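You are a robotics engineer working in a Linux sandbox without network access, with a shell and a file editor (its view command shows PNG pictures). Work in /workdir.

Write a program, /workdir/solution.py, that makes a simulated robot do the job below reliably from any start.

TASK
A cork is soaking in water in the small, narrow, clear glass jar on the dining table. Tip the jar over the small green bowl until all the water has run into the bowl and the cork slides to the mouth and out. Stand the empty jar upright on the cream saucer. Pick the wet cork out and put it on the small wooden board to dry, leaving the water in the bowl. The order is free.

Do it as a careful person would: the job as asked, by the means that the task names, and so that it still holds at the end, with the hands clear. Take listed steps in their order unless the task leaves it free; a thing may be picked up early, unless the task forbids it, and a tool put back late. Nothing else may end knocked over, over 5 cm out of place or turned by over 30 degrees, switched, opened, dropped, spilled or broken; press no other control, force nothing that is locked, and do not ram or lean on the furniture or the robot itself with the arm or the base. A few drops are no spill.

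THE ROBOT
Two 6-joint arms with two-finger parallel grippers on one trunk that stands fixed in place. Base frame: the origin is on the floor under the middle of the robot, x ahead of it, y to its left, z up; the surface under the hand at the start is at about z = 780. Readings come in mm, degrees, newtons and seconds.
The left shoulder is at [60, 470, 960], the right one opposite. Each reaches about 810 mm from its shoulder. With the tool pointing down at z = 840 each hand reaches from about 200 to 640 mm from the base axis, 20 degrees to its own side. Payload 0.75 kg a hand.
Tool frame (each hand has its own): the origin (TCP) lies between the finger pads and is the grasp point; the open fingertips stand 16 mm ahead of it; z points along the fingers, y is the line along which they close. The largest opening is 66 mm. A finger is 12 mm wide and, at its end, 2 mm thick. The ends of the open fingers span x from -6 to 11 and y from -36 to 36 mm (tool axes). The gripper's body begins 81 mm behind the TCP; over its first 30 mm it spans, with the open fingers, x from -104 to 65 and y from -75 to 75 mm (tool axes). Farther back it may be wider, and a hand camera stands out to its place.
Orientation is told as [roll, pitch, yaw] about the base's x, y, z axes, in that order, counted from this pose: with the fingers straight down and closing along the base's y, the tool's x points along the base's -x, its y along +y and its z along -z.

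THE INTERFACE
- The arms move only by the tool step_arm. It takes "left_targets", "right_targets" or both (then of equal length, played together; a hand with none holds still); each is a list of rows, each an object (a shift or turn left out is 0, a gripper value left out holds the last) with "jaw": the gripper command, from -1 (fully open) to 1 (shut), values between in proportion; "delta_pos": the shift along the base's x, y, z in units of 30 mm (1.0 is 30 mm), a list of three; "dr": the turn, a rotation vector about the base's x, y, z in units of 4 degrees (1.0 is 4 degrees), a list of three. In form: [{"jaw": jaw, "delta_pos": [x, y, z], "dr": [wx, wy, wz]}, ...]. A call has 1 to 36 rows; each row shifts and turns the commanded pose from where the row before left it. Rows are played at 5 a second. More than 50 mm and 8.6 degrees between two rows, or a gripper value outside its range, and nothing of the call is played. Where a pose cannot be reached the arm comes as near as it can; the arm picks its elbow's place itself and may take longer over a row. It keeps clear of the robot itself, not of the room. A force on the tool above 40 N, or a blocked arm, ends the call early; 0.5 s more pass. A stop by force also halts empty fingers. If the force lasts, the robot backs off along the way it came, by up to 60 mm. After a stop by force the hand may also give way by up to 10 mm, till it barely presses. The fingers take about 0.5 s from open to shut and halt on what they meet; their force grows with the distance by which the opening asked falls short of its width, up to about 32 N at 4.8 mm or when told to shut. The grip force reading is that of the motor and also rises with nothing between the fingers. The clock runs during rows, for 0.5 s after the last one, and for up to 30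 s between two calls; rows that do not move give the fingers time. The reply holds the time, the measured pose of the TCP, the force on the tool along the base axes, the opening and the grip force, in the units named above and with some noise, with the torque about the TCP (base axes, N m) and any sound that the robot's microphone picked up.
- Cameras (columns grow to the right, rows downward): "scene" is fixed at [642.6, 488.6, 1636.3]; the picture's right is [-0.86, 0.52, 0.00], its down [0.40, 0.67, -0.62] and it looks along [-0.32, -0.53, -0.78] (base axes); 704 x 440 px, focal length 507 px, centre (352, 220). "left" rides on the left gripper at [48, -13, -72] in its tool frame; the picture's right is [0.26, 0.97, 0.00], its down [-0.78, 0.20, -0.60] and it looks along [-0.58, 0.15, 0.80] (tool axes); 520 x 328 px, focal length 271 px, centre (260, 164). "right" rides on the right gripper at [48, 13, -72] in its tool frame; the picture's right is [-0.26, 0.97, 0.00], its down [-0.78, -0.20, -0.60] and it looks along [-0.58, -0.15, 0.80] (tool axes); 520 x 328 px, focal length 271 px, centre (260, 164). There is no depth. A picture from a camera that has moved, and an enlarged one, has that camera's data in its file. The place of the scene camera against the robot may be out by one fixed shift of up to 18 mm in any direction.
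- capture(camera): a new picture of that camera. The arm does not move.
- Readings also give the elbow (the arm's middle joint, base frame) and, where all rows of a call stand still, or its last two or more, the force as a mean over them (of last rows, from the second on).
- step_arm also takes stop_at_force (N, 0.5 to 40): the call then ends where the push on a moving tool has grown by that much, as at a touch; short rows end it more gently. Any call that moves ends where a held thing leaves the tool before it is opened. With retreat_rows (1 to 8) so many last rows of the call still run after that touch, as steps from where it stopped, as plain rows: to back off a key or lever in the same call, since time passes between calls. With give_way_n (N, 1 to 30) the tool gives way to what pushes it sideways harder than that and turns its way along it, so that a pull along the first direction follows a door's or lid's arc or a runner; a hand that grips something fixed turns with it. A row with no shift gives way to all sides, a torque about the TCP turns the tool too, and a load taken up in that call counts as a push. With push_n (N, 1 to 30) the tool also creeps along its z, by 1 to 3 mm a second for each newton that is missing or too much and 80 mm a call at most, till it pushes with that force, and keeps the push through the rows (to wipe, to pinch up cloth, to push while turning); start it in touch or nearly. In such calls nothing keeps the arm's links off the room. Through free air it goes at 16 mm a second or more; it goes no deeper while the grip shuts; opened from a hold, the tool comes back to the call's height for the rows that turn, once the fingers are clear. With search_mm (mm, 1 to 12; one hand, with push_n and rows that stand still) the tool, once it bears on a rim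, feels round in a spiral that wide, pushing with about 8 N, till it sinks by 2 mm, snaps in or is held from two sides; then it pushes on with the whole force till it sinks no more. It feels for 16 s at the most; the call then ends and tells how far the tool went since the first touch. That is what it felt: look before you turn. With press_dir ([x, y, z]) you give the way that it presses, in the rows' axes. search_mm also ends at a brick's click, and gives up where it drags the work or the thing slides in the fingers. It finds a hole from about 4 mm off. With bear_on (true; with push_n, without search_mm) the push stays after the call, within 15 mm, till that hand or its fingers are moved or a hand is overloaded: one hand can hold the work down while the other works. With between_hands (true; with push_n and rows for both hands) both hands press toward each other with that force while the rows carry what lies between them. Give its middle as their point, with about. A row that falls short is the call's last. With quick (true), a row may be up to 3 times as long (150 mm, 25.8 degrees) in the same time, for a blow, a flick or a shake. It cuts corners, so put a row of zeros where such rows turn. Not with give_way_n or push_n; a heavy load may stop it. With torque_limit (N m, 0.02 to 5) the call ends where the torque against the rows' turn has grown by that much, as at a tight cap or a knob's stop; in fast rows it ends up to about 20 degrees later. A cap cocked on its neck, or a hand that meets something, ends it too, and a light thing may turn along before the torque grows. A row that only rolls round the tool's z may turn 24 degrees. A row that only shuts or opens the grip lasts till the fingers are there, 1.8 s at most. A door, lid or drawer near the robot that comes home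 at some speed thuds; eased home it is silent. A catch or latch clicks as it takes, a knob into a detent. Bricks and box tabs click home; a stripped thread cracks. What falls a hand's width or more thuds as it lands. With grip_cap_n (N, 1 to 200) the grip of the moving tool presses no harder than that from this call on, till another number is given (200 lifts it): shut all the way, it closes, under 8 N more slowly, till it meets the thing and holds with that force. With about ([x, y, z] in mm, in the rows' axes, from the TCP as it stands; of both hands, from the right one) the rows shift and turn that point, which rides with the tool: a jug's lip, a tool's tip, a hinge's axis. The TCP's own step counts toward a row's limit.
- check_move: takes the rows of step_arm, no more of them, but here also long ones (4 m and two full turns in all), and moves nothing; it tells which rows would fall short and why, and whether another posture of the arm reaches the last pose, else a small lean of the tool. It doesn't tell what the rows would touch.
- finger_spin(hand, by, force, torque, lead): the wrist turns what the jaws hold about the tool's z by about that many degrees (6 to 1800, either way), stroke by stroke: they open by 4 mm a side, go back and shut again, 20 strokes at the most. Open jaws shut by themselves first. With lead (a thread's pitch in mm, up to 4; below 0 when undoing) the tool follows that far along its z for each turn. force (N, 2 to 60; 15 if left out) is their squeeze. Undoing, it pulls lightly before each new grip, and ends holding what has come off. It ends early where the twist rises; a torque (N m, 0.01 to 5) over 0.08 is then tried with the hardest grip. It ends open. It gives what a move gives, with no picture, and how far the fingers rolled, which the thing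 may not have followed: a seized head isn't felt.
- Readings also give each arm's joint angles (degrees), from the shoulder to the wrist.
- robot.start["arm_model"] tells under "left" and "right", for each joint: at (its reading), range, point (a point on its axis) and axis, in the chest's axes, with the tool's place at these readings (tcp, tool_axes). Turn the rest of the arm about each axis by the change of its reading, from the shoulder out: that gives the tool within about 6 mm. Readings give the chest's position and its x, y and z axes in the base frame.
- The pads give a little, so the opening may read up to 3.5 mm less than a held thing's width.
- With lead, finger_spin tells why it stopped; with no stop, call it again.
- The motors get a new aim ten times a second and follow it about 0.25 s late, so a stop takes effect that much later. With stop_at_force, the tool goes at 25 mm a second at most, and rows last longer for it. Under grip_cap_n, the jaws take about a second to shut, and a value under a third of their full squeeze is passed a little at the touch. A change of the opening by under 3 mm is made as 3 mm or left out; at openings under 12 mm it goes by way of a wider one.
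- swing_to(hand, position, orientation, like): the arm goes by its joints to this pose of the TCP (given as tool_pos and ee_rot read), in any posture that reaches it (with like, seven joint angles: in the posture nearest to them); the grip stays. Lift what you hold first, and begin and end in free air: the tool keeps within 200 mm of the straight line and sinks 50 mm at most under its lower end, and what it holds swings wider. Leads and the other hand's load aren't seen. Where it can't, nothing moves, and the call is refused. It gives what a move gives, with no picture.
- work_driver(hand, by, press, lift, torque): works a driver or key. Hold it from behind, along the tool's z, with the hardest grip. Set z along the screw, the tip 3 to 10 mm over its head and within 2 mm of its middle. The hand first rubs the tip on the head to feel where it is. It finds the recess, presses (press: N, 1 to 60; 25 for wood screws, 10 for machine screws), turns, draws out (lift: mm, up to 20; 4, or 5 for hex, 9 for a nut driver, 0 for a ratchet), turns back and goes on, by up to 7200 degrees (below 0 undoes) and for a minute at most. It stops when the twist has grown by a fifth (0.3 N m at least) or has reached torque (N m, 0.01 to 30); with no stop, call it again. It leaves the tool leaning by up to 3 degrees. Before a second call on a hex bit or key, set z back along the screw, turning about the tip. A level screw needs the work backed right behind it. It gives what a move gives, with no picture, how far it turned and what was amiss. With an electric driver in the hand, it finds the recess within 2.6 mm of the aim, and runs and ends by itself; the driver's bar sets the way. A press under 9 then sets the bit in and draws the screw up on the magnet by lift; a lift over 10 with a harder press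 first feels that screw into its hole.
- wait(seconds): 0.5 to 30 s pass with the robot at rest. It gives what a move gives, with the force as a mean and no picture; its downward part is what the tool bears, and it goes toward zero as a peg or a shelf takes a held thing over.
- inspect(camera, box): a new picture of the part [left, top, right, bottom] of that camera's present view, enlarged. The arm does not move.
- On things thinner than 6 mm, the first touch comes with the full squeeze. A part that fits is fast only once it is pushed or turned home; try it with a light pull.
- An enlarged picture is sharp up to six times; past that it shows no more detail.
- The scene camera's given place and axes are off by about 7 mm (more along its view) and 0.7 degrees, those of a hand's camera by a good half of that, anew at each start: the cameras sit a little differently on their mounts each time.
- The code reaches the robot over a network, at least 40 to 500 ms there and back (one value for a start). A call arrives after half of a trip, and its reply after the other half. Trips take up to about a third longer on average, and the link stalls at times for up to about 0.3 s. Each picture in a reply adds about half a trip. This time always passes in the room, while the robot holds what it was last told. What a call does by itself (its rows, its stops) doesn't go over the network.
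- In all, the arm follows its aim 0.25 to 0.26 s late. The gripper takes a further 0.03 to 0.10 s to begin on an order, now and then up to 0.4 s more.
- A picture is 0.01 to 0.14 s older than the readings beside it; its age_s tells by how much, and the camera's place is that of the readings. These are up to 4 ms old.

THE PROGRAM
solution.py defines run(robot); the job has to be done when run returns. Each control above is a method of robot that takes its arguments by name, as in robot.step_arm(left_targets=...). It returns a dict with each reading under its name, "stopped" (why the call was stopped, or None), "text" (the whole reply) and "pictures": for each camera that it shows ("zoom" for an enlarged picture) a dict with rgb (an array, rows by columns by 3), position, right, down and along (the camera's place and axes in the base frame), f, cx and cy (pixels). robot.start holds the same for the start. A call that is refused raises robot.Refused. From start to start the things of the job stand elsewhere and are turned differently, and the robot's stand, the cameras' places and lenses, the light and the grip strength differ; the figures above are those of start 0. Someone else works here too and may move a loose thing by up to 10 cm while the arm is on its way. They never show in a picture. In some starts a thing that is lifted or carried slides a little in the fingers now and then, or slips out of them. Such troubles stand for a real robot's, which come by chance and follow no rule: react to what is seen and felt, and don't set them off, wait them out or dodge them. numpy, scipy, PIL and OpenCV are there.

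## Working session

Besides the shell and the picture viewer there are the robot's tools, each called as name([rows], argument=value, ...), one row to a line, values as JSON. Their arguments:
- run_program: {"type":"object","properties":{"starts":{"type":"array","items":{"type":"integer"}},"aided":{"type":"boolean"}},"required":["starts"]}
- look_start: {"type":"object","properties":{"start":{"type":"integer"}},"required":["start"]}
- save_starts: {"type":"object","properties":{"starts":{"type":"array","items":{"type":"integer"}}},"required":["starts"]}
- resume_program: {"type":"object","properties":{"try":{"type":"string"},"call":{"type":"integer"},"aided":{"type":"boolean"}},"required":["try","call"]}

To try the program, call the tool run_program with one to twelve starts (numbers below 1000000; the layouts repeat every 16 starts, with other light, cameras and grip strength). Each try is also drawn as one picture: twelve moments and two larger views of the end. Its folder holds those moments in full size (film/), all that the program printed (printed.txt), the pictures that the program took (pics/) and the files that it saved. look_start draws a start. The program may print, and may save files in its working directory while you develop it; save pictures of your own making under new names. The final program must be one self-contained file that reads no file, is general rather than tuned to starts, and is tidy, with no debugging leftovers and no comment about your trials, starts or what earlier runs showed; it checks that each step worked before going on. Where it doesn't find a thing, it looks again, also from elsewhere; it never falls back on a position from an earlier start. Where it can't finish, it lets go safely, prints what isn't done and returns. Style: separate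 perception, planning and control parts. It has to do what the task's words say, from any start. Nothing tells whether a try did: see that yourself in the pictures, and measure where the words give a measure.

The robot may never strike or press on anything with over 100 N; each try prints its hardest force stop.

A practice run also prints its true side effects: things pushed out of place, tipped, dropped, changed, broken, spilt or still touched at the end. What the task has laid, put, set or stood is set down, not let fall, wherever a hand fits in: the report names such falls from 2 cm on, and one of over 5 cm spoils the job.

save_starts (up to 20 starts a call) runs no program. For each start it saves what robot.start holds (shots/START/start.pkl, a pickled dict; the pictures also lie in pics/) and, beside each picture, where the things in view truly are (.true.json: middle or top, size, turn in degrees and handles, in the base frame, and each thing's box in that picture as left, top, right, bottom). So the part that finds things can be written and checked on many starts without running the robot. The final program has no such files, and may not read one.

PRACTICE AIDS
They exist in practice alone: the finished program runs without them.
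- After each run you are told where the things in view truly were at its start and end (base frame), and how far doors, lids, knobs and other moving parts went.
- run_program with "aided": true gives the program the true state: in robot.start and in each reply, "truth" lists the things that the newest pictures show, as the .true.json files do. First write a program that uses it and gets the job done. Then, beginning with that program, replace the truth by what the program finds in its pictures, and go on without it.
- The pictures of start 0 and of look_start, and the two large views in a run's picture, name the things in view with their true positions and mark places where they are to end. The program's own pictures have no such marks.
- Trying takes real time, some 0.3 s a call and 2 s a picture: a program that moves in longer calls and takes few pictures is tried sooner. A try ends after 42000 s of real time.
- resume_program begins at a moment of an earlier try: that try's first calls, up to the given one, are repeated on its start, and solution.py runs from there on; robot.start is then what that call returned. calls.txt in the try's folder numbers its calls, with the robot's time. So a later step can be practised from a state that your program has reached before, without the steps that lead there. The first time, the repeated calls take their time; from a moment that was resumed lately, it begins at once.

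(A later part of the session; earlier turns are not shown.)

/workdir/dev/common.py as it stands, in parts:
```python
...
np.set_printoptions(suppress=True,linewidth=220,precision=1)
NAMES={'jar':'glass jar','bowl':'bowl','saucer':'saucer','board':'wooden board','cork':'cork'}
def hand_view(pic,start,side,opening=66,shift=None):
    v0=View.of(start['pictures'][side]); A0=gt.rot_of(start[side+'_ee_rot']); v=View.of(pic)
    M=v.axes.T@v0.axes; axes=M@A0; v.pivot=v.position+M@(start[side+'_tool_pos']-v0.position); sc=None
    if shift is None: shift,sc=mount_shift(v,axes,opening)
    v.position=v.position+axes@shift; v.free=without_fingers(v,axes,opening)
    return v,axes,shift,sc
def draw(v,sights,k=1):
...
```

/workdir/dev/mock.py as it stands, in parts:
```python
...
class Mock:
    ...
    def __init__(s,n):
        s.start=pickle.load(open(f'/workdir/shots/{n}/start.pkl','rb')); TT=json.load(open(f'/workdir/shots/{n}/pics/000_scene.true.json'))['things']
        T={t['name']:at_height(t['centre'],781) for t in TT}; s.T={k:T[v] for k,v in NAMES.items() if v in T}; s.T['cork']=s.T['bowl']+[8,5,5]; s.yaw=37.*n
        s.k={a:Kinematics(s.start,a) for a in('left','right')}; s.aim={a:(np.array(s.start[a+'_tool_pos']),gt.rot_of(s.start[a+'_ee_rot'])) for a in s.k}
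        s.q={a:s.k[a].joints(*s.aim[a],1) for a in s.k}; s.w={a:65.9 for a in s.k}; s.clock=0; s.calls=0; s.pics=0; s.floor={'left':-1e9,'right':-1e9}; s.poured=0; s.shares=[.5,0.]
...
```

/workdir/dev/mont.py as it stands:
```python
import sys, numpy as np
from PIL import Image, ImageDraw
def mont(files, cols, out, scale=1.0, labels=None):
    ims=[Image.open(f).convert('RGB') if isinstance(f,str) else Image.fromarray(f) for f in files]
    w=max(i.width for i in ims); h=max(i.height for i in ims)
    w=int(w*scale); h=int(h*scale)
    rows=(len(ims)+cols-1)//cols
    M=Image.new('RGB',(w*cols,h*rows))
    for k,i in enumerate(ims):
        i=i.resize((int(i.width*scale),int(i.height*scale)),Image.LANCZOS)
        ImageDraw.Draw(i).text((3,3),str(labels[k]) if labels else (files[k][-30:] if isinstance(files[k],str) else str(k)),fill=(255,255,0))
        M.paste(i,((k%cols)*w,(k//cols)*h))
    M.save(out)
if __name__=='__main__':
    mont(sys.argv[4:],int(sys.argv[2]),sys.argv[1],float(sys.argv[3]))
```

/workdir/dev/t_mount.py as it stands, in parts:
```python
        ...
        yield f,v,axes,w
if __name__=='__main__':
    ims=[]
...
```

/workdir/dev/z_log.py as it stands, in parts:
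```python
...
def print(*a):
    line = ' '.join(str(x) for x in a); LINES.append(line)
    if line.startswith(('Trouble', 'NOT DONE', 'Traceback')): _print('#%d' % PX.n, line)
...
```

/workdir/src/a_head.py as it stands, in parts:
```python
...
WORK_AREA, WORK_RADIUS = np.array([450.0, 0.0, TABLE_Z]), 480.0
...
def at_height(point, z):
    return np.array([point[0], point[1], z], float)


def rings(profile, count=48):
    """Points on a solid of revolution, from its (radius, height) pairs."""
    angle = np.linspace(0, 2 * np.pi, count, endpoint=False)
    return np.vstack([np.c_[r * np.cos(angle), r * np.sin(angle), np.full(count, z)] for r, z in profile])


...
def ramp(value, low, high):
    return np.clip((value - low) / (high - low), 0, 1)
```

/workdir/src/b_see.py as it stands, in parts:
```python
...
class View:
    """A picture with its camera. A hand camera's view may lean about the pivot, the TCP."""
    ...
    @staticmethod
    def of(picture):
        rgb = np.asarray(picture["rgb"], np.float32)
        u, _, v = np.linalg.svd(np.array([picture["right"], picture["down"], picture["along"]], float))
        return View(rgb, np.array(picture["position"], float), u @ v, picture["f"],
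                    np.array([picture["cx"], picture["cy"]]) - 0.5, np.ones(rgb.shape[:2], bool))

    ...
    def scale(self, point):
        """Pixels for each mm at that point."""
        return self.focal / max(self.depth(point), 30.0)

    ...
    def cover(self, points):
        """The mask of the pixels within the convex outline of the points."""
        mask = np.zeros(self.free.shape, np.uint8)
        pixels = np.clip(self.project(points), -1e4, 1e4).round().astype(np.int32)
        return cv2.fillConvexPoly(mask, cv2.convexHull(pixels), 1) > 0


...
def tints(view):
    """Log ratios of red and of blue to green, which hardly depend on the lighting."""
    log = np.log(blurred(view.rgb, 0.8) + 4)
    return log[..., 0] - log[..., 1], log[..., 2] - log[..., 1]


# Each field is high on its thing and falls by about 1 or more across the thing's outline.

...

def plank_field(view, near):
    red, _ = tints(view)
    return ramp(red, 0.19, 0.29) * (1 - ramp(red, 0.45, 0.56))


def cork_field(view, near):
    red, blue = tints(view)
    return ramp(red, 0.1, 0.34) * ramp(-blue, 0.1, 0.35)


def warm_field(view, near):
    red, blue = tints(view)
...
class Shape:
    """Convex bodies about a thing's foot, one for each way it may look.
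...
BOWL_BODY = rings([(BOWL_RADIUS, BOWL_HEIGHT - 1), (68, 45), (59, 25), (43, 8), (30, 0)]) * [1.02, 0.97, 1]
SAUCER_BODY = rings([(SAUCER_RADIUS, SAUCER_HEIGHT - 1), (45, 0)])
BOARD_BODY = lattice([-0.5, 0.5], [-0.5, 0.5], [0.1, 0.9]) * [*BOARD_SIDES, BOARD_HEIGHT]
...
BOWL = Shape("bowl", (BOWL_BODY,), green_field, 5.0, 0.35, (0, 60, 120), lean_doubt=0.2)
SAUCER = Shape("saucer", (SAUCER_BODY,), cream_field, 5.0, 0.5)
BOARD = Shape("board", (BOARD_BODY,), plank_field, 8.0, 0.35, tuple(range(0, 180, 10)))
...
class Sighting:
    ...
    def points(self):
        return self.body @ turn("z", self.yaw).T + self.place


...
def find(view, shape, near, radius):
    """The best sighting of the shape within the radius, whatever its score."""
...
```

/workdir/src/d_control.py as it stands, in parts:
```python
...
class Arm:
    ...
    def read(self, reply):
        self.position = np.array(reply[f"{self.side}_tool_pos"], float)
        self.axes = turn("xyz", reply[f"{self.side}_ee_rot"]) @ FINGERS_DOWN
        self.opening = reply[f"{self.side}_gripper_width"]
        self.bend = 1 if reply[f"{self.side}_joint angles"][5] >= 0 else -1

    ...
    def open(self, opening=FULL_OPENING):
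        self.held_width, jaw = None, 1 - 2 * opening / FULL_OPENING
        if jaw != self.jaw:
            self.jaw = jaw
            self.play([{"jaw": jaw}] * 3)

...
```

View /workdir/dev/m0.png

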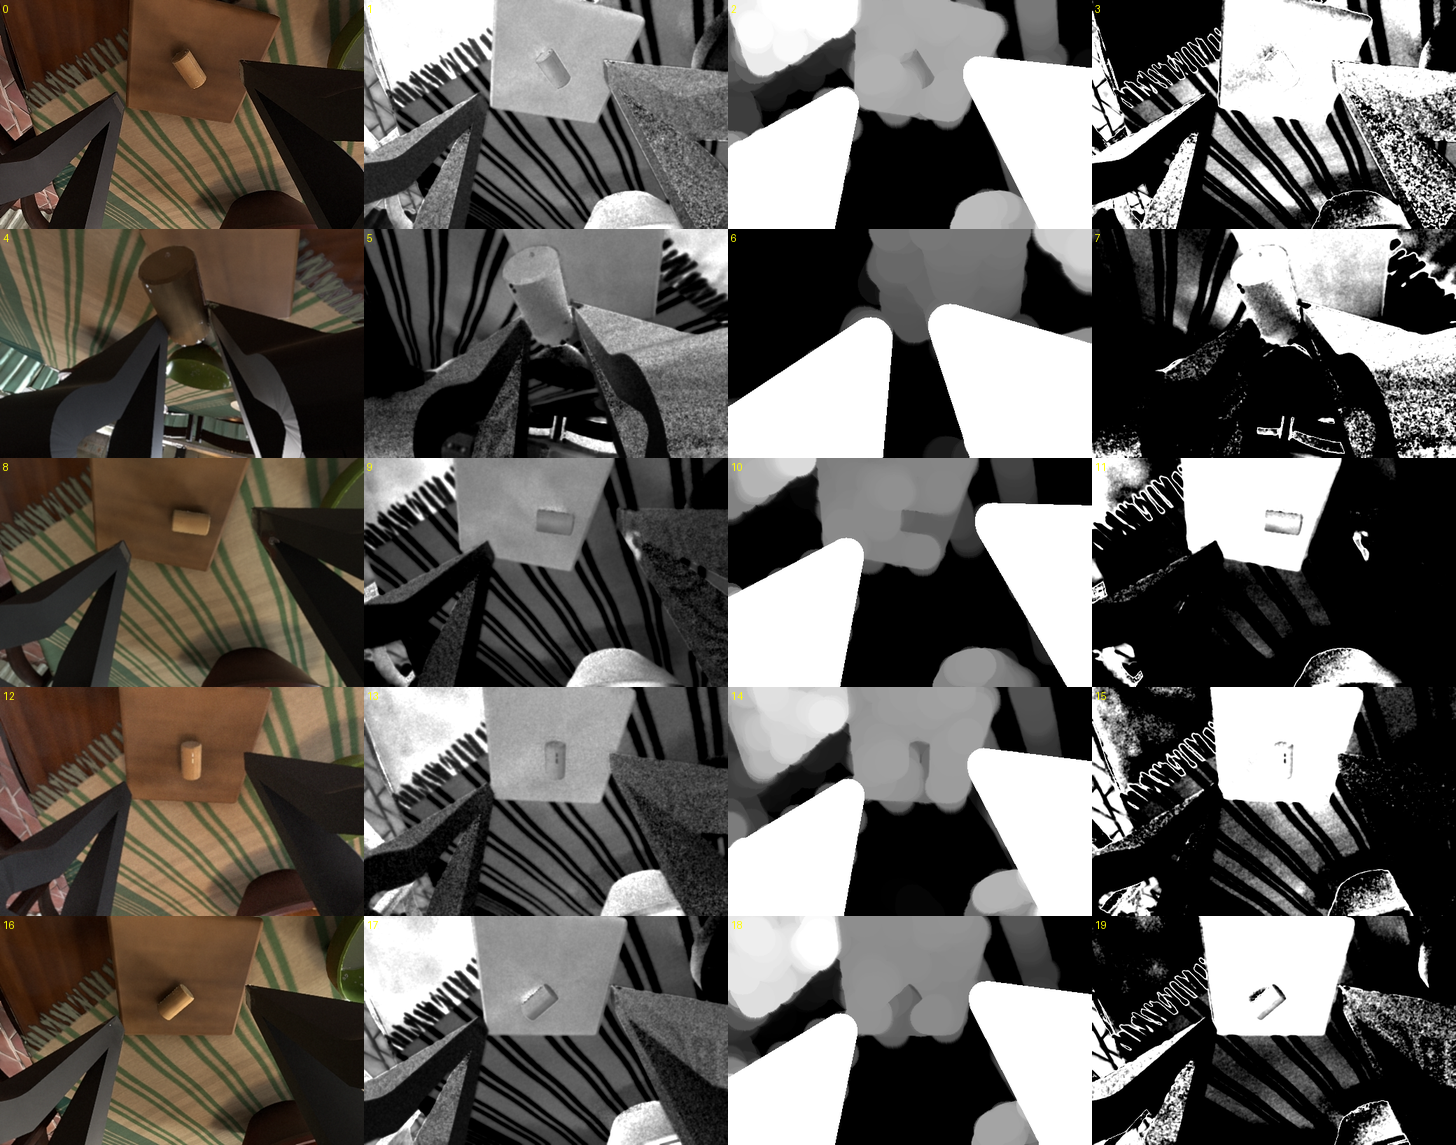

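```bash
cd /workdir/dev; cat > t_wb.py <<'E'
from common import *
def beige(v):
    red,blue=tints(v); low=cv2.erode(red,np.ones((11,11)))
    m=(low<red-.2)&(low<0.0)&(cv2.dilate(red,np.ones((5,5)))<red+.03)&(v.rgb[...,1]>50)&(blue<-.1)
    return np.median(red[m]),np.median(blue[m]),m
def patch(v,P):
    m=v.cover(P); r,b=tints(v); return np.median(r[m]),np.median(b[m])
if __name__=='__main__':
  R={c:[] for c in('scene','left','right')}; ims=[]
  for n in list(range(16))+list(range(100,140)):
    st=pickle.load(open(f'/workdir/shots/{n}/start.pkl','rb')); T={t['name']:at_height(t['centre'],781) for t in json.load(open(f'/workdir/shots/{n}/pics/000_scene.true.json'))['things']}
    for c in R:
        v=View.of(st['pictures'][c]); r,b,m=beige(v); row=[r,b,m.sum()]
        if c=='scene': row+=patch(v,T['wooden board']+rings([(30,20)]))
        R[c].append(row)
        if n in(3,100): im=v.rgb.astype(np.uint8); im[m]=(255,0,255); ims.append(im)
  np.set_printoptions(precision=3)
  for c in R:
    a=np.array(R[c]); print(c,'mean',a.mean(0),'sd',a.std(0),'min',a.min(0),'max',a.max(0))
  a=np.array(R['scene']); d=a[:,3:5]-a[:,:2]; print('board-beige',d.mean(0),d.std(0),d.min(0),d.max(0))
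  mont(ims,3,'m0.png',.7)
E
python t_wb.py
```

```text
scene mean [    0.156    -0.245 15394.929     0.362    -0.421] sd [   0.034    0.036 4402.268    0.052    0.095] min [   0.072   -0.337 3809.       0.21    -0.579] max [    0.224    -0.157 22898.        0.457    -0.147]
left mean [   0.135   -0.234 9800.429] sd [   0.035    0.034 1650.256] min [   0.034   -0.343 4475.   ] max [    0.199    -0.166 13957.   ]
right mean [   0.154   -0.25  8991.5  ] sd [   0.028    0.033 1483.531] min [   0.089   -0.326 5057.   ] max [    0.231    -0.17  11740.   ]
board-beige [ 0.206 -0.176] [0.046 0.091] [ 0.079 -0.281] [0.285 0.068]
```

View /workdir/dev/m0.png

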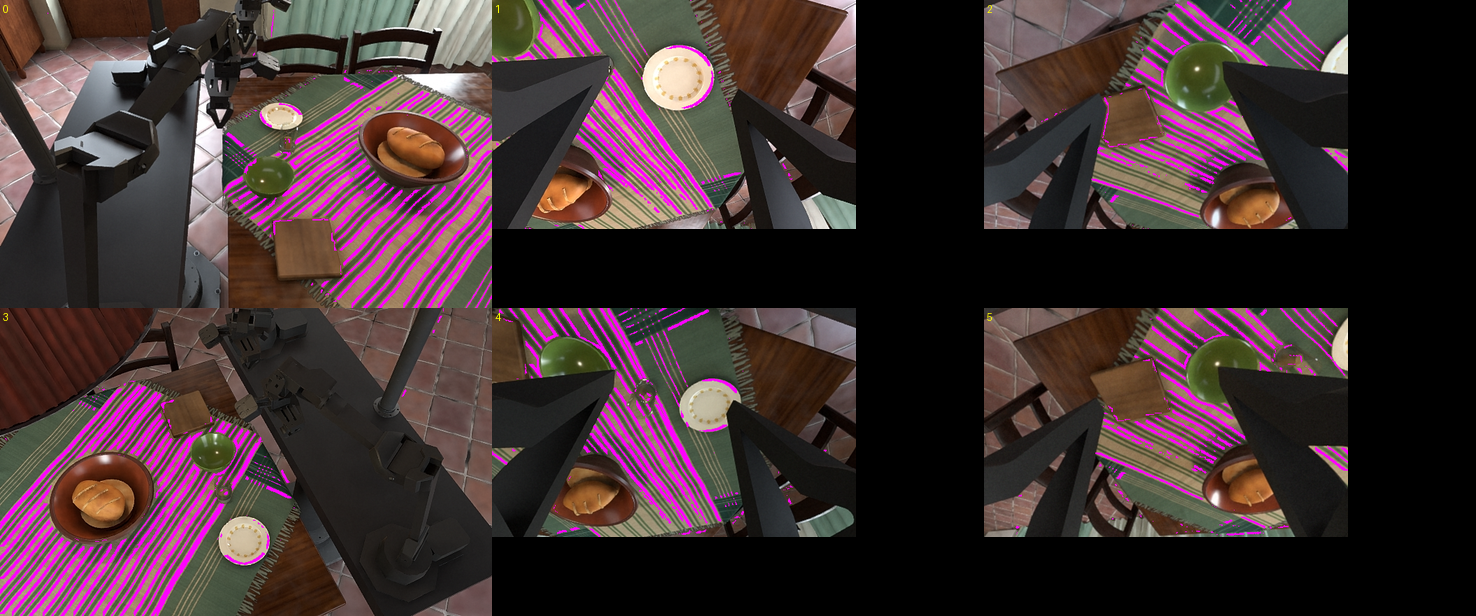

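```bash
cd /workdir; python - <<'E'
s=open('src/b_see.py').read()
s=s.replace('''    def of(picture):
        rgb = np.asarray(picture["rgb"], np.float32)
''','''    def of(picture, gains=1.0):
        rgb = np.asarray(picture["rgb"], np.float32) * gains
''')
s=s.replace('''# Each field is high''','''def white_balance(picture):
    """Gains for a camera's colours that give the cloth's beige stripes their usual tints."""
    view = View.of(picture)
    red, blue = tints(view)
    least, most = cv2.erode(red, np.ones((11, 11))), cv2.dilate(red, np.ones((5, 5)))
    beige = (least < np.minimum(red - 0.2, 0)) & (most < red + 0.03) & (blue < -0.1) & (view.rgb[..., 1] > 50)
    if beige.sum() < 500:
        return 1.0
    return np.exp([0.15 - np.median(red[beige]), 0.0, -0.245 - np.median(blue[beige])], dtype=np.float32)


# Each field is high''')
s=s.replace('''def plank_field(view, near):
    red, _ = tints(view)
    return ramp(red, 0.19, 0.29) * (1 - ramp(red, 0.45, 0.56))
''','''def plank_field(view, near):
    """Redder than the cloth, without its stripes, and less red than the table."""
    red, _ = tints(view)
    width = 2 * int(22 * view.scale(near)) + 1
    unstriped = cv2.morphologyEx(red, cv2.MORPH_OPEN, cv2.getStructuringElement(cv2.MORPH_ELLIPSE, (width, width)))
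    return (ramp(red, 0.19, 0.29) + ramp(unstriped, 0.08, 0.22)) / 2 * (1 - ramp(red, 0.45, 0.56))


def terracotta_field(view, near):
    return tints(view)[0] / 0.3
''')
s=s.replace("SAUCER = Shape(",'BREAD_BOWL = Shape("bread bowl", (BREAD_BOWL_BODY,), terracotta_field, 10.0, 0.5)\nSAUCER = Shape(')
s=s.replace("SAUCER_BODY = rings(","BREAD_BOWL_BODY = rings([(140, 108), (138, 100), (112, 35), (85, 0)])\nSAUCER_BODY = rings(")
open('src/b_see.py','w').write(s)
E
cd dev; cat > t_scene.py <<'E'
from common import *
from multiprocessing import Pool
def one(n):
    st=pickle.load(open(f'/workdir/shots/{n}/start.pkl','rb')); T={t['name']:at_height(t['centre'],781) for t in json.load(open(f'/workdir/shots/{n}/pics/000_scene.true.json'))['things']}
    T['bread']=T['saucer']+[334,-254,0]
    v=View.of(st['pictures']['scene'],white_balance(st['pictures']['scene'])); row=[]; SS=[]
    for sh,k in((BOWL,'bowl'),(SAUCER,'saucer'),(BOARD,'wooden board'),(BREAD_BOWL,'bread')):
        t=time.process_time(); s=find(v,sh,WORK_AREA,WORK_RADIUS); t=time.process_time()-t; SS.append(s)
        m=v.cover(s.points()); f=v.free&~(cv2.dilate(m.astype(np.uint8),np.ones((9,9)))>0)
        s2=find(replace(v,free=f),sh,WORK_AREA,WORK_RADIUS)
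        row.append([*(s.place-T[k])[:2],s.score,s2.score,t])
    return n,np.array(row),v.position,draw(v,SS)
if __name__=='__main__':
    R=Pool(os.cpu_count()).map(one,list(range(16))+list(range(100,140))); A=np.array([r[1] for r in R]); np.set_printoptions(precision=2)
    for k,nm in enumerate(['bowl','saucer','board','bread']):
        rel=A[:,k,:2]-A[:,0,:2]; print(nm,'abs err max',np.linalg.norm(A[:,k,:2],axis=1).max().round(),'rel to bowl mean',rel.mean(0),'max',np.linalg.norm(rel,axis=1).max().round(),'scores',np.sort(A[:,k,2])[:5],'false',np.sort(A[:,k,3])[-4:],'cpu %.1f'%A[:,k,4].mean())
    P=np.array([r[2] for r in R]); print(P[np.argsort(P[:,1])][::4].round().tolist())
    idx=list(np.argsort(A[:,2,2])[:3])+list(np.argsort(A[:,3,2])[:2])+list(np.argsort(A[:,0,2])[:1])
    mont([R[i][3] for i in idx],3,'m0.png',.8,[R[i][0] for i in idx])
E
nproc; time python t_scene.py
```

```text
2
bowl abs err max 54.0 rel to bowl mean [0. 0.] max 0.0 scores [0.49 0.5  0.56 0.61 0.63] false [0.08 0.1  0.1  0.12] cpu 0.6
saucer abs err max 61.0 rel to bowl mean [0.04 2.22] max 15.0 scores [0.85 0.97 0.99 0.99 0.99] false [0.73 0.75 0.76 0.77] cpu 0.2
board abs err max 60.0 rel to bowl mean [0.79 0.65] max 10.0 scores [0.43 0.46 0.46 0.49 0.52] false [0.53 0.54 0.55 0.64] cpu 1.3
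bread abs err max 595.0 rel to bowl mean [-4.56  7.04] max 574.0 scores [0.39 0.44 0.46 0.66 0.67] false [0.61 0.62 0.64 0.66] cpu 0.1
[[822.0, -1399.0, 1834.0], [243.0, -1064.0, 1575.0], [314.0, -780.0, 1511.0], [156.0, -690.0, 1427.0], [930.0, -371.0, 1520.0], [1045.0, 230.0, 1487.0], [818.0, 398.0, 1606.0], [395.0, 427.0, 1709.0], [624.0, 435.0, 1640.0], [634.0, 476.0, 1651.0], [443.0, 506.0, 1664.0], [387.0, 539.0, 1702.0], [584.0, 636.0, 1979.0], [447.0, 727.0, 1921.0]]
real	2m8.922s
user	4m13.145s
sys	0m0.365s
```

View /workdir/dev/m0.png

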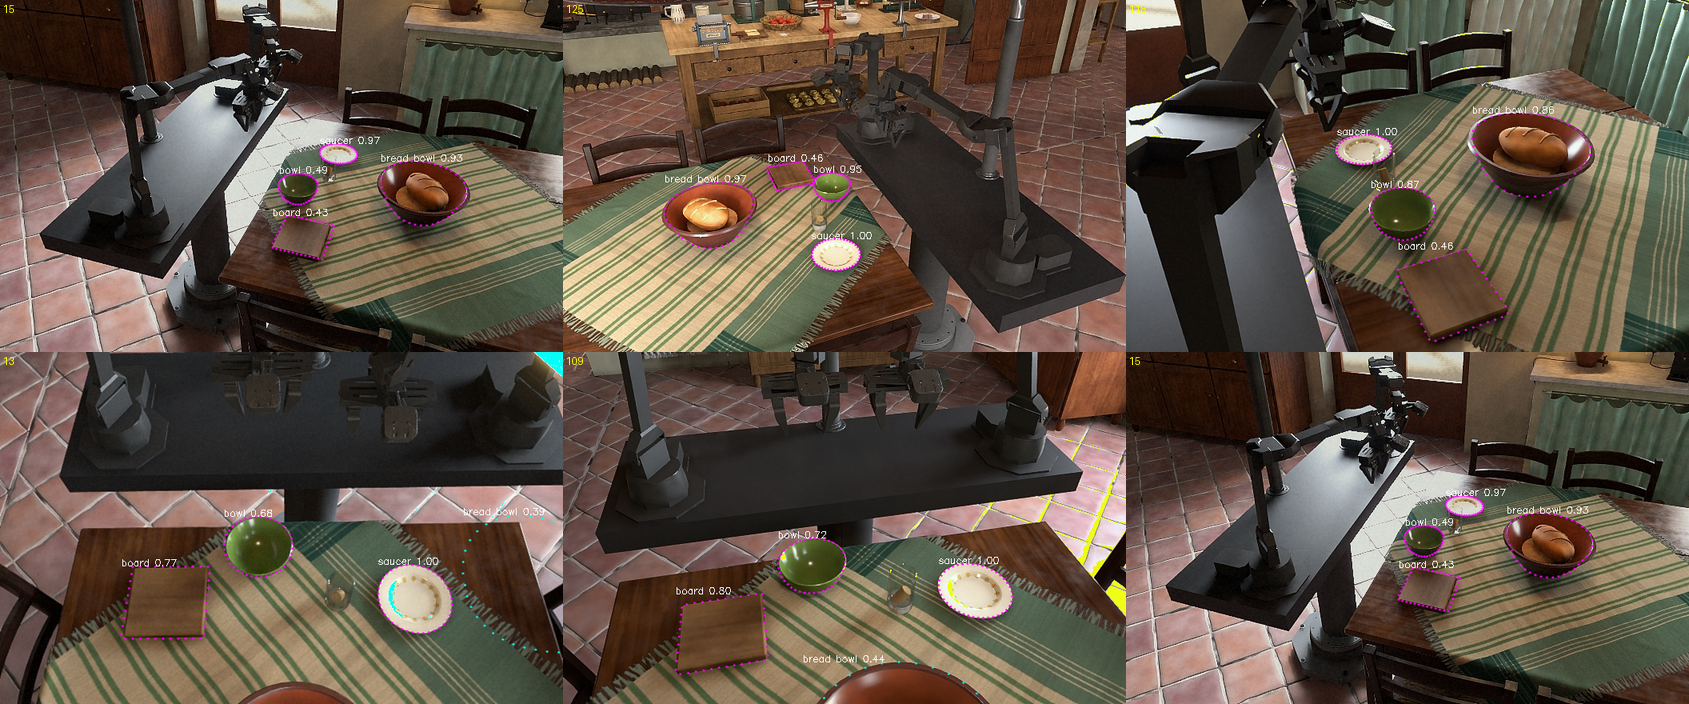

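```bash
cd /workdir; wc -l src/*; cat src/a_head.py; cat dev/build.sh
```

```text
   91 src/a_head.py
  330 src/b_see.py
  195 src/c_plan.py
  188 src/d_control.py
  205 src/e_job.py
 1009 total
"""Empty a jar of water and a cork into a bowl, stand the jar on a saucer, put the cork on a board.

Lengths are in mm and angles in degrees, in the base frame unless said otherwise.
The arms' readings are off by several mm and degrees, differently in each posture, so every
grasp and set-down is steered by the hand's own camera from close to its final posture.
"""
from dataclasses import dataclass, replace

import cv2
import numpy as np
from scipy.optimize import least_squares
from scipy.spatial.transform import Rotation

TABLE_Z, TABLE_EDGE_X = 781.0, 260.0
JAR_RADIUS, JAR_HEIGHT = 26.0, 95.0
BOWL_RADIUS, BOWL_HEIGHT, BOWL_FLOOR = 70.0, 61.0, 5.0
SAUCER_RADIUS, SAUCER_HEIGHT, SAUCER_FLOOR = 75.0, 17.0, 5.0
BOARD_SIDES, BOARD_HEIGHT = (160.0, 150.0), 20.0
CORK_RADIUS, CORK_LENGTH = 11.5, 40.0
FULL_OPENING = 66.0
WORK_AREA, WORK_RADIUS = np.array([450.0, 0.0, TABLE_Z]), 480.0
MOVED_AT_MOST = 130.0


class Trouble(Exception):
    """A step could not be done."""


class Slip(Trouble):
    """The hand lost what it held."""


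# ======================================================================== geometry

UP = np.array([0.0, 0.0, 1.0])
FINGERS_DOWN = np.diag([-1.0, 1.0, -1.0])


def turn(axes, angles):
    return Rotation.from_euler(axes, angles, degrees=True).as_matrix()


def turn_by(vector):
    return Rotation.from_rotvec(vector, degrees=True).as_matrix()


def turn_between(first, second):
    """The rotation vector that takes one orientation to the other."""
    return Rotation.from_matrix(second @ first.T).as_rotvec(degrees=True)


def angle_between(first, second):
    return np.linalg.norm(turn_between(first, second))


def tool_axes(heading, dip, roll=0.0):
    """Fingers toward the heading and dipped below level, rolled about their own axis."""
    return turn("ZY", [heading, dip - 90]) @ FINGERS_DOWN @ turn("z", roll)


def heading_of(vector):
    return np.degrees(np.arctan2(vector[1], vector[0]))


def level(heading):
    return np.array([np.cos(np.radians(heading)), np.sin(np.radians(heading)), 0.0])


def apart(first, second):
    """Distance as seen from above."""
    return np.linalg.norm(np.asarray(first)[..., :2] - np.asarray(second)[..., :2], axis=-1)


def at_height(point, z):
    return np.array([point[0], point[1], z], float)


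def rings(profile, count=48):
    """Points on a solid of revolution, from its (radius, height) pairs."""
    angle = np.linspace(0, 2 * np.pi, count, endpoint=False)
    return np.vstack([np.c_[r * np.cos(angle), r * np.sin(angle), np.full(count, z)] for r, z in profile])


def lattice(xs, ys, zs):
    return np.array([[x, y, z] for x in xs for y in ys for z in zs], float)


def ramp(value, low, high):
    return np.clip((value - low) / (high - low), 0, 1)


#!/bin/bash
cd /workdir; cat src/*.py > solution.py; [ "$1" = dev ] && cat dev/z_log.py >> solution.py; python -m py_compile solution.py && rm -rf __pycache__; wc -l solution.py
```

```bash
cd /workdir; cat src/b_see.py
```

```text
# ======================================================================== perception

@dataclass
class View:
    """A picture with its camera. A hand camera's view may lean about the pivot, the TCP."""
    rgb: np.ndarray
    position: np.ndarray
    axes: np.ndarray
    focal: float
    centre: np.ndarray
    free: np.ndarray
    pivot: np.ndarray = None

    @staticmethod
    def of(picture, gains=1.0):
        rgb = np.asarray(picture["rgb"], np.float32) * gains
        u, _, v = np.linalg.svd(np.array([picture["right"], picture["down"], picture["along"]], float))
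        return View(rgb, np.array(picture["position"], float), u @ v, picture["f"],
                    np.array([picture["cx"], picture["cy"]]) - 0.5, np.ones(rgb.shape[:2], bool))

    def depth(self, points):
        return (points - self.position) @ self.axes[2]

    def project(self, points):
        local = (points - self.position) @ self.axes.T
        return local[..., :2] / np.maximum(local[..., 2:], 1.0) * self.focal + self.centre

    def scale(self, point):
        """Pixels for each mm at that point."""
        return self.focal / max(self.depth(point), 30.0)

    def leaned(self, lean):
        if self.pivot is None:
            return self
        rotation = turn_by([lean[0], lean[1], 0.0])
        return replace(self, position=self.pivot + rotation @ (self.position - self.pivot),
                       axes=self.axes @ rotation.T)

    def shows(self, pixels):
        height, width = self.free.shape
        inside = ((pixels > 2) & (pixels < [width - 3, height - 3])).all(-1)
        return inside & lookup(self.free, pixels)

    def cover(self, points):
        """The mask of the pixels within the convex outline of the points."""
        mask = np.zeros(self.free.shape, np.uint8)
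        pixels = np.clip(self.project(points), -1e4, 1e4).round().astype(np.int32)
        return cv2.fillConvexPoly(mask, cv2.convexHull(pixels), 1) > 0


def lookup(image, pixels):
    index = np.clip(pixels + 0.5, 0, [image.shape[1] - 1, image.shape[0] - 1]).astype(np.int32)
    return image[index[..., 1], index[..., 0]]


def interpolate(image, pixels):
    return cv2.remap(image, pixels.astype(np.float32), None, cv2.INTER_LINEAR, borderMode=cv2.BORDER_REPLICATE)


def blurred(image, sigma):
    return cv2.GaussianBlur(image, (0, 0), sigma)


def tints(view):
    """Log ratios of red and of blue to green, which hardly depend on the lighting."""
    log = np.log(blurred(view.rgb, 0.8) + 4)
    return log[..., 0] - log[..., 1], log[..., 2] - log[..., 1]


def white_balance(picture):
    """Gains for a camera's colours that give the cloth's beige stripes their usual tints."""
    view = View.of(picture)
    red, blue = tints(view)
    least, most = cv2.erode(red, np.ones((11, 11))), cv2.dilate(red, np.ones((5, 5)))
    beige = (least < np.minimum(red - 0.2, 0)) & (most < red + 0.03) & (blue < -0.1) & (view.rgb[..., 1] > 50)
    if beige.sum() < 500:
        return 1.0
    return np.exp([0.15 - np.median(red[beige]), 0.0, -0.245 - np.median(blue[beige])], dtype=np.float32)


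# Each field is high on its thing and falls by about 1 or more across the thing's outline.

def green_field(view, near):
    red, blue = tints(view)
    return ramp(-blue, 0.42, 0.66) * ramp(-red, -0.2, -0.05)


def cream_field(view, near):
    return np.log(blurred(view.rgb[..., 2], 0.7) + 10) / 0.4


def plank_field(view, near):
    """Redder than the cloth, without its stripes, and less red than the table."""
    red, _ = tints(view)
    width = 2 * int(22 * view.scale(near)) + 1
    unstriped = cv2.morphologyEx(red, cv2.MORPH_OPEN, cv2.getStructuringElement(cv2.MORPH_ELLIPSE, (width, width)))
    return (ramp(red, 0.19, 0.29) + ramp(unstriped, 0.08, 0.22)) / 2 * (1 - ramp(red, 0.45, 0.56))


def terracotta_field(view, near):
    return tints(view)[0] / 0.3


def cork_field(view, near):
    red, blue = tints(view)
    return ramp(red, 0.1, 0.34) * ramp(-blue, 0.1, 0.35)


def warm_field(view, near):
    red, blue = tints(view)
    return (red - blue) / 0.25


def finger_field(view):
    """The fingers are darker or greyer than what lies behind them."""
    red, blue = tints(view)
    return np.clip(blue - red / 2, -0.35, 0.0) / 0.25 - np.log(blurred(view.rgb.mean(2), 0.7) + 40) / 0.5


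def glass_field(view, near):
    """Dimming, in the mix of colours that best cancels the cloth's pattern around the place."""
    rgb = blurred(view.rgb, 0.8)
    around = view.cover(near + rings([(110, 0)], 12)) & view.free
    if around.sum() < 200:
        around = view.free
    slopes = np.vstack([cv2.Sobel(rgb, -1, dx, 1 - dx)[around][::3] for dx in (0, 1)]).astype(float)
    colour = np.median(rgb[around][::3], axis=0)
    weight = np.ones(len(slopes))
    for _ in range(3):
        mix = np.linalg.solve((slopes * weight[:, None]).T @ slopes + np.eye(3), colour)
        mix /= mix @ colour
        left_over = np.abs(slopes @ mix)
        weight = 1 / (1 + (left_over / (3 * np.median(left_over) + 1e-9)) ** 2)
    return -np.log(np.maximum(rgb @ mix.astype(np.float32), 0.15)) / 0.1


@dataclass(frozen=True, eq=False)
class Shape:
    """Convex bodies about a thing's foot, one for each way it may look.

    The margin is the width compared across the outline. The doubts tell how far a fit may
    change the thing's height and the view's lean.
    """
    name: str
    bodies: tuple
    field: object
    margin: float
    least_score: float
    yaws: tuple = (0.0,)
    height_doubt: float = 8.0
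    lean_doubt: float = 2.5


JAR_BODY = rings([(JAR_RADIUS - 1, 0), (JAR_RADIUS, 3), (JAR_RADIUS, JAR_HEIGHT)])
BOWL_BODY = rings([(BOWL_RADIUS, BOWL_HEIGHT - 1), (68, 45), (59, 25), (43, 8), (30, 0)]) * [1.02, 0.97, 1]
BREAD_BOWL_BODY = rings([(140, 108), (138, 100), (112, 35), (85, 0)])
SAUCER_BODY = rings([(SAUCER_RADIUS, SAUCER_HEIGHT - 1), (45, 0)])
BOARD_BODY = lattice([-0.5, 0.5], [-0.5, 0.5], [0.1, 0.9]) * [*BOARD_SIDES, BOARD_HEIGHT]
STANDING_CORK = rings([(CORK_RADIUS - 0.7, 0), (CORK_RADIUS - 0.7, CORK_LENGTH - 1)], 24)
CORK_TOP = STANDING_CORK[24:]
LYING_CORK = (STANDING_CORK - CORK_LENGTH / 2 * UP)[:, ::-1] + CORK_RADIUS * UP

JAR = Shape("jar", (JAR_BODY,), glass_field, 1.5, 0.5)
JAR_ON_SAUCER = replace(JAR, least_score=0.35)
BOWL = Shape("bowl", (BOWL_BODY,), green_field, 5.0, 0.35, (0, 60, 120), lean_doubt=0.2)
BREAD_BOWL = Shape("bread bowl", (BREAD_BOWL_BODY,), terracotta_field, 10.0, 0.5)
SAUCER = Shape("saucer", (SAUCER_BODY,), cream_field, 5.0, 0.5)
BOARD = Shape("board", (BOARD_BODY,), plank_field, 8.0, 0.35, tuple(range(0, 180, 10)))
CORK_IN_BOWL = Shape("cork", (LYING_CORK, STANDING_CORK, CORK_TOP), cork_field, 2.5, 0.5,
                     tuple(range(0, 180, 15)), height_doubt=0.3, lean_doubt=0.05)
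CORK_ON_BOARD = replace(CORK_IN_BOWL, field=cream_field)
CORK_ON_CLOTH = replace(CORK_IN_BOWL, field=warm_field)


@dataclass
class Sighting:
    """Where a thing's foot is, how well its outline matched, and how the view had to lean."""
    shape: Shape
    body: np.ndarray
    place: np.ndarray
    yaw: float = 0.0
    score: float = -1.0
    lean: tuple = (0.0, 0.0)

    @property
    def sure(self):
        return self.score >= self.shape.least_score

    def points(self):
        return self.body @ turn("z", self.yaw).T + self.place


def outline(view, points, count):
    """Evenly spread points on the outline of a convex body, with their outward image normals."""
    pixels = view.project(points)
    hull = cv2.convexHull(pixels.astype(np.float32), returnPoints=False)[:, 0]
    after = np.roll(hull, -1)
    edges = pixels[after] - pixels[hull]
    lengths = np.linalg.norm(edges, axis=1) + 1e-9
    ends = np.cumsum(lengths)
    along = (np.arange(count) + 0.5) / count * ends[-1]
    edge = np.searchsorted(ends, along)
    share = ((ends[edge] - along) / lengths[edge])[:, None]
    normals = edges[edge][:, ::-1] * [1, -1] / lengths[edge][:, None]
    return points[hull[edge]] * share + points[after[edge]] * (1 - share), normals


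def match(view, field, pixels, normals, margin):
    """The mean drop of the field across the visible part of an outline, from -1 to 1."""
    inner, outer = pixels - margin * normals, pixels + margin * normals
    seen = view.shows(pixels)
    drop = np.clip(lookup(field, inner) - lookup(field, outer), -1, 1)
    return (drop * seen).sum(-1) / np.maximum(seen.sum(-1), 0.55 * seen.shape[-1])


def search(view, field, shape, body, near, radius):
    """The best matching place and yaw on a grid around a place."""
    step = max(shape.margin, 0.7 / view.scale(near))
    cell = np.arange(-5.5, 6) * step
    offsets = lattice(cell, cell, [0])
    cells = np.arange(-np.ceil(radius / step / 12), np.ceil(radius / step / 12) + 1) * 12 * step
    margin = max(1.5, shape.margin * view.scale(near))
    field = blurred(field, margin / 3)
    best = Sighting(shape, body, near)
    for yaw in shape.yaws if np.ptp(body[:, 0]) > np.ptp(body[:, 1]) + 1 else (0.0,):
        turned = body @ turn("z", yaw).T
        for middle in near + lattice(cells, cells, [0]):
            within = apart(middle + offsets, near) <= radius
            if not within.any() or view.depth(middle + turned).min() < 20:
                continue
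            points, normals = outline(view, middle + turned, 48)
            scores = match(view, field, view.project(points + offsets[within, None]), normals, margin)
            if scores.max() > best.score:
                best = Sighting(shape, body, middle + offsets[within][scores.argmax()], yaw, scores.max())
    return best


def edges_near(view, field, pixels, normals, reach):
    """Along each normal, the steepest drop of the field: its pixel, and a weight from 0 to 1."""
    steps = np.linspace(-reach, reach, 2 * int(2 * reach) + 1)
    profiles = interpolate(field, pixels[:, None] + steps[:, None] * normals[:, None])
    drops = -np.gradient(cv2.GaussianBlur(profiles, (9, 1), 1.5), steps, axis=1)
    pick = (np.minimum(drops, 1.0) * (1 - 0.5 * (steps / reach) ** 2) + 0.01 * drops).argmax(1)
    found = pixels + steps[pick, None] * normals
    return found, ramp(drops[np.arange(len(pick)), pick], 0.02, 0.2) * view.shows(found) * view.shows(pixels)


def refine(view, field, guess):
    """Fit place, yaw and the view's lean to the edges along the outline."""
    shape = guess.shape
    start = np.r_[guess.place, guess.yaw, guess.lean]
    doubt = np.array([30, 30, 0.3 if view.pivot is None else shape.height_doubt, 40, *[shape.lean_doubt] * 2])
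    margin = max(1.5, shape.margin * view.scale(guess.place))
    state = start
    for reach in (2 * margin + 3, margin + 2, margin / 2 + 2, 2.5):
        leaned, rotation = view.leaned(state[4:]), turn("z", state[3])
        points, normals = outline(leaned, guess.body @ rotation.T + state[:3], 120)
        found, weight = edges_near(view, field, leaned.project(points), normals, reach)
        body = (points - state[:3]) @ rotation

        def misfit(x):
            pixels = view.leaned(x[4:]).project(body @ turn("z", x[3]).T + x[:3])
            miss = ((pixels - found) * normals).sum(1) / (reach / 3)
            return np.r_[weight * miss / np.sqrt(1 + miss ** 2) * 0.8, (x - start) / doubt]

        state = least_squares(misfit, state, x_scale=doubt, max_nfev=12).x
    fitted = replace(guess, place=state[:3], yaw=state[3], lean=state[4:])
    leaned = view.leaned(fitted.lean)
    points, normals = outline(leaned, fitted.points(), 120)
    return replace(fitted, score=match(view, field, leaned.project(points), normals, margin))


def find(view, shape, near, radius):
    """The best sighting of the shape within the radius, whatever its score."""
    if shape.field is glass_field:
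        view = replace(view, free=view.free & (tints(view)[0] < 0.4) & (green_field(view, near) < 0.5))
    field = shape.field(view, near).astype(np.float32)
    guesses = [search(view, field, shape, body, near, radius) for body in shape.bodies]
    return max((refine(view, field, guess) if guess.score > 0 else guess for guess in guesses),
               key=lambda seen: seen.score)


def survey(reply, shape):
    """The likeliest place of a thing in the scene camera's picture, good to about 30 mm."""
    return find(View.of(reply["pictures"]["scene"]), shape, WORK_AREA, WORK_RADIUS)


def cork_share(view, points):
    """How much of the picture within the points' outline has the colour of cork."""
    return cork_field(view, None)[view.cover(points) & view.free].mean()


# One finger's visible edge in tool axes, y counted from its pad: back, tip, tip, back.
FINGER_EDGE = np.array([[25.1, 28.8, -57.0], [11.3, -0.2, 11.9], [1.4, -0.4, 11.2], [-23.2, 6.4, -57.0]])


def finger_edges(opening):
    edge = FINGER_EDGE + [0, opening / 2, 0]
    return [edge * [1, side, 1] for side in (-1, 1)]


def without_fingers(view, axes, opening):
    """The mask of the pixels that the fingers do not hide."""
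    hidden = np.zeros(view.free.shape, np.uint8)
    for edge in finger_edges(opening):
        far_corner = np.array([edge[3, 0], 3 * edge[0, 1], edge[3, 2]])
        hidden |= view.cover(np.vstack([edge, far_corner]) @ axes.T + view.pivot)
    return cv2.dilate(hidden, np.ones((13, 13), np.uint8)) == 0


def mount_shift(view, field, axes, opening):
    """How far the camera truly sits from its given place (tool axes), and how well the fingertips matched."""
    points, tangents = [], []
    for side, edge in zip((1, -1), finger_edges(opening)):
        for start, end, first, last in ((1, 0, 0.02, 0.3), (1, 2, 0.15, 0.85), (2, 3, 0.02, 0.3)):
            points.append(edge[start] + np.linspace(first, last, 14)[:, None] * (edge[end] - edge[start]))
            tangents.append(np.tile((edge[end] - edge[start]) * side * np.sign(end - start), (14, 1)))
    points = np.vstack(points) @ axes.T + view.pivot
    tangents = view.project(points + 0.01 * np.vstack(tangents) @ axes.T) - view.project(points)
    normals = tangents[:, ::-1] * [1, -1] / np.linalg.norm(tangents, axis=1)[:, None]
    across = np.arange(-10.0, 10.1, 1.0)
    shifts = lattice(across, across, np.arange(-21.0, 21.1, 1.5)) @ view.axes
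    shift = shifts[match(view, blurred(field, 1.0), view.project(points - shifts[:, None]), normals, 3.0).argmax()]
    for reach in (5.0, 3.0):
        found, weight = edges_near(view, field, view.project(points - shift), normals, reach)
        shift = least_squares(lambda x: weight * ((view.project(points - x) - found) * normals).sum(1),
                              shift, loss="cauchy").x
    return axes.T @ shift, match(view, field, view.project(points - shift), normals, 3.0)
```

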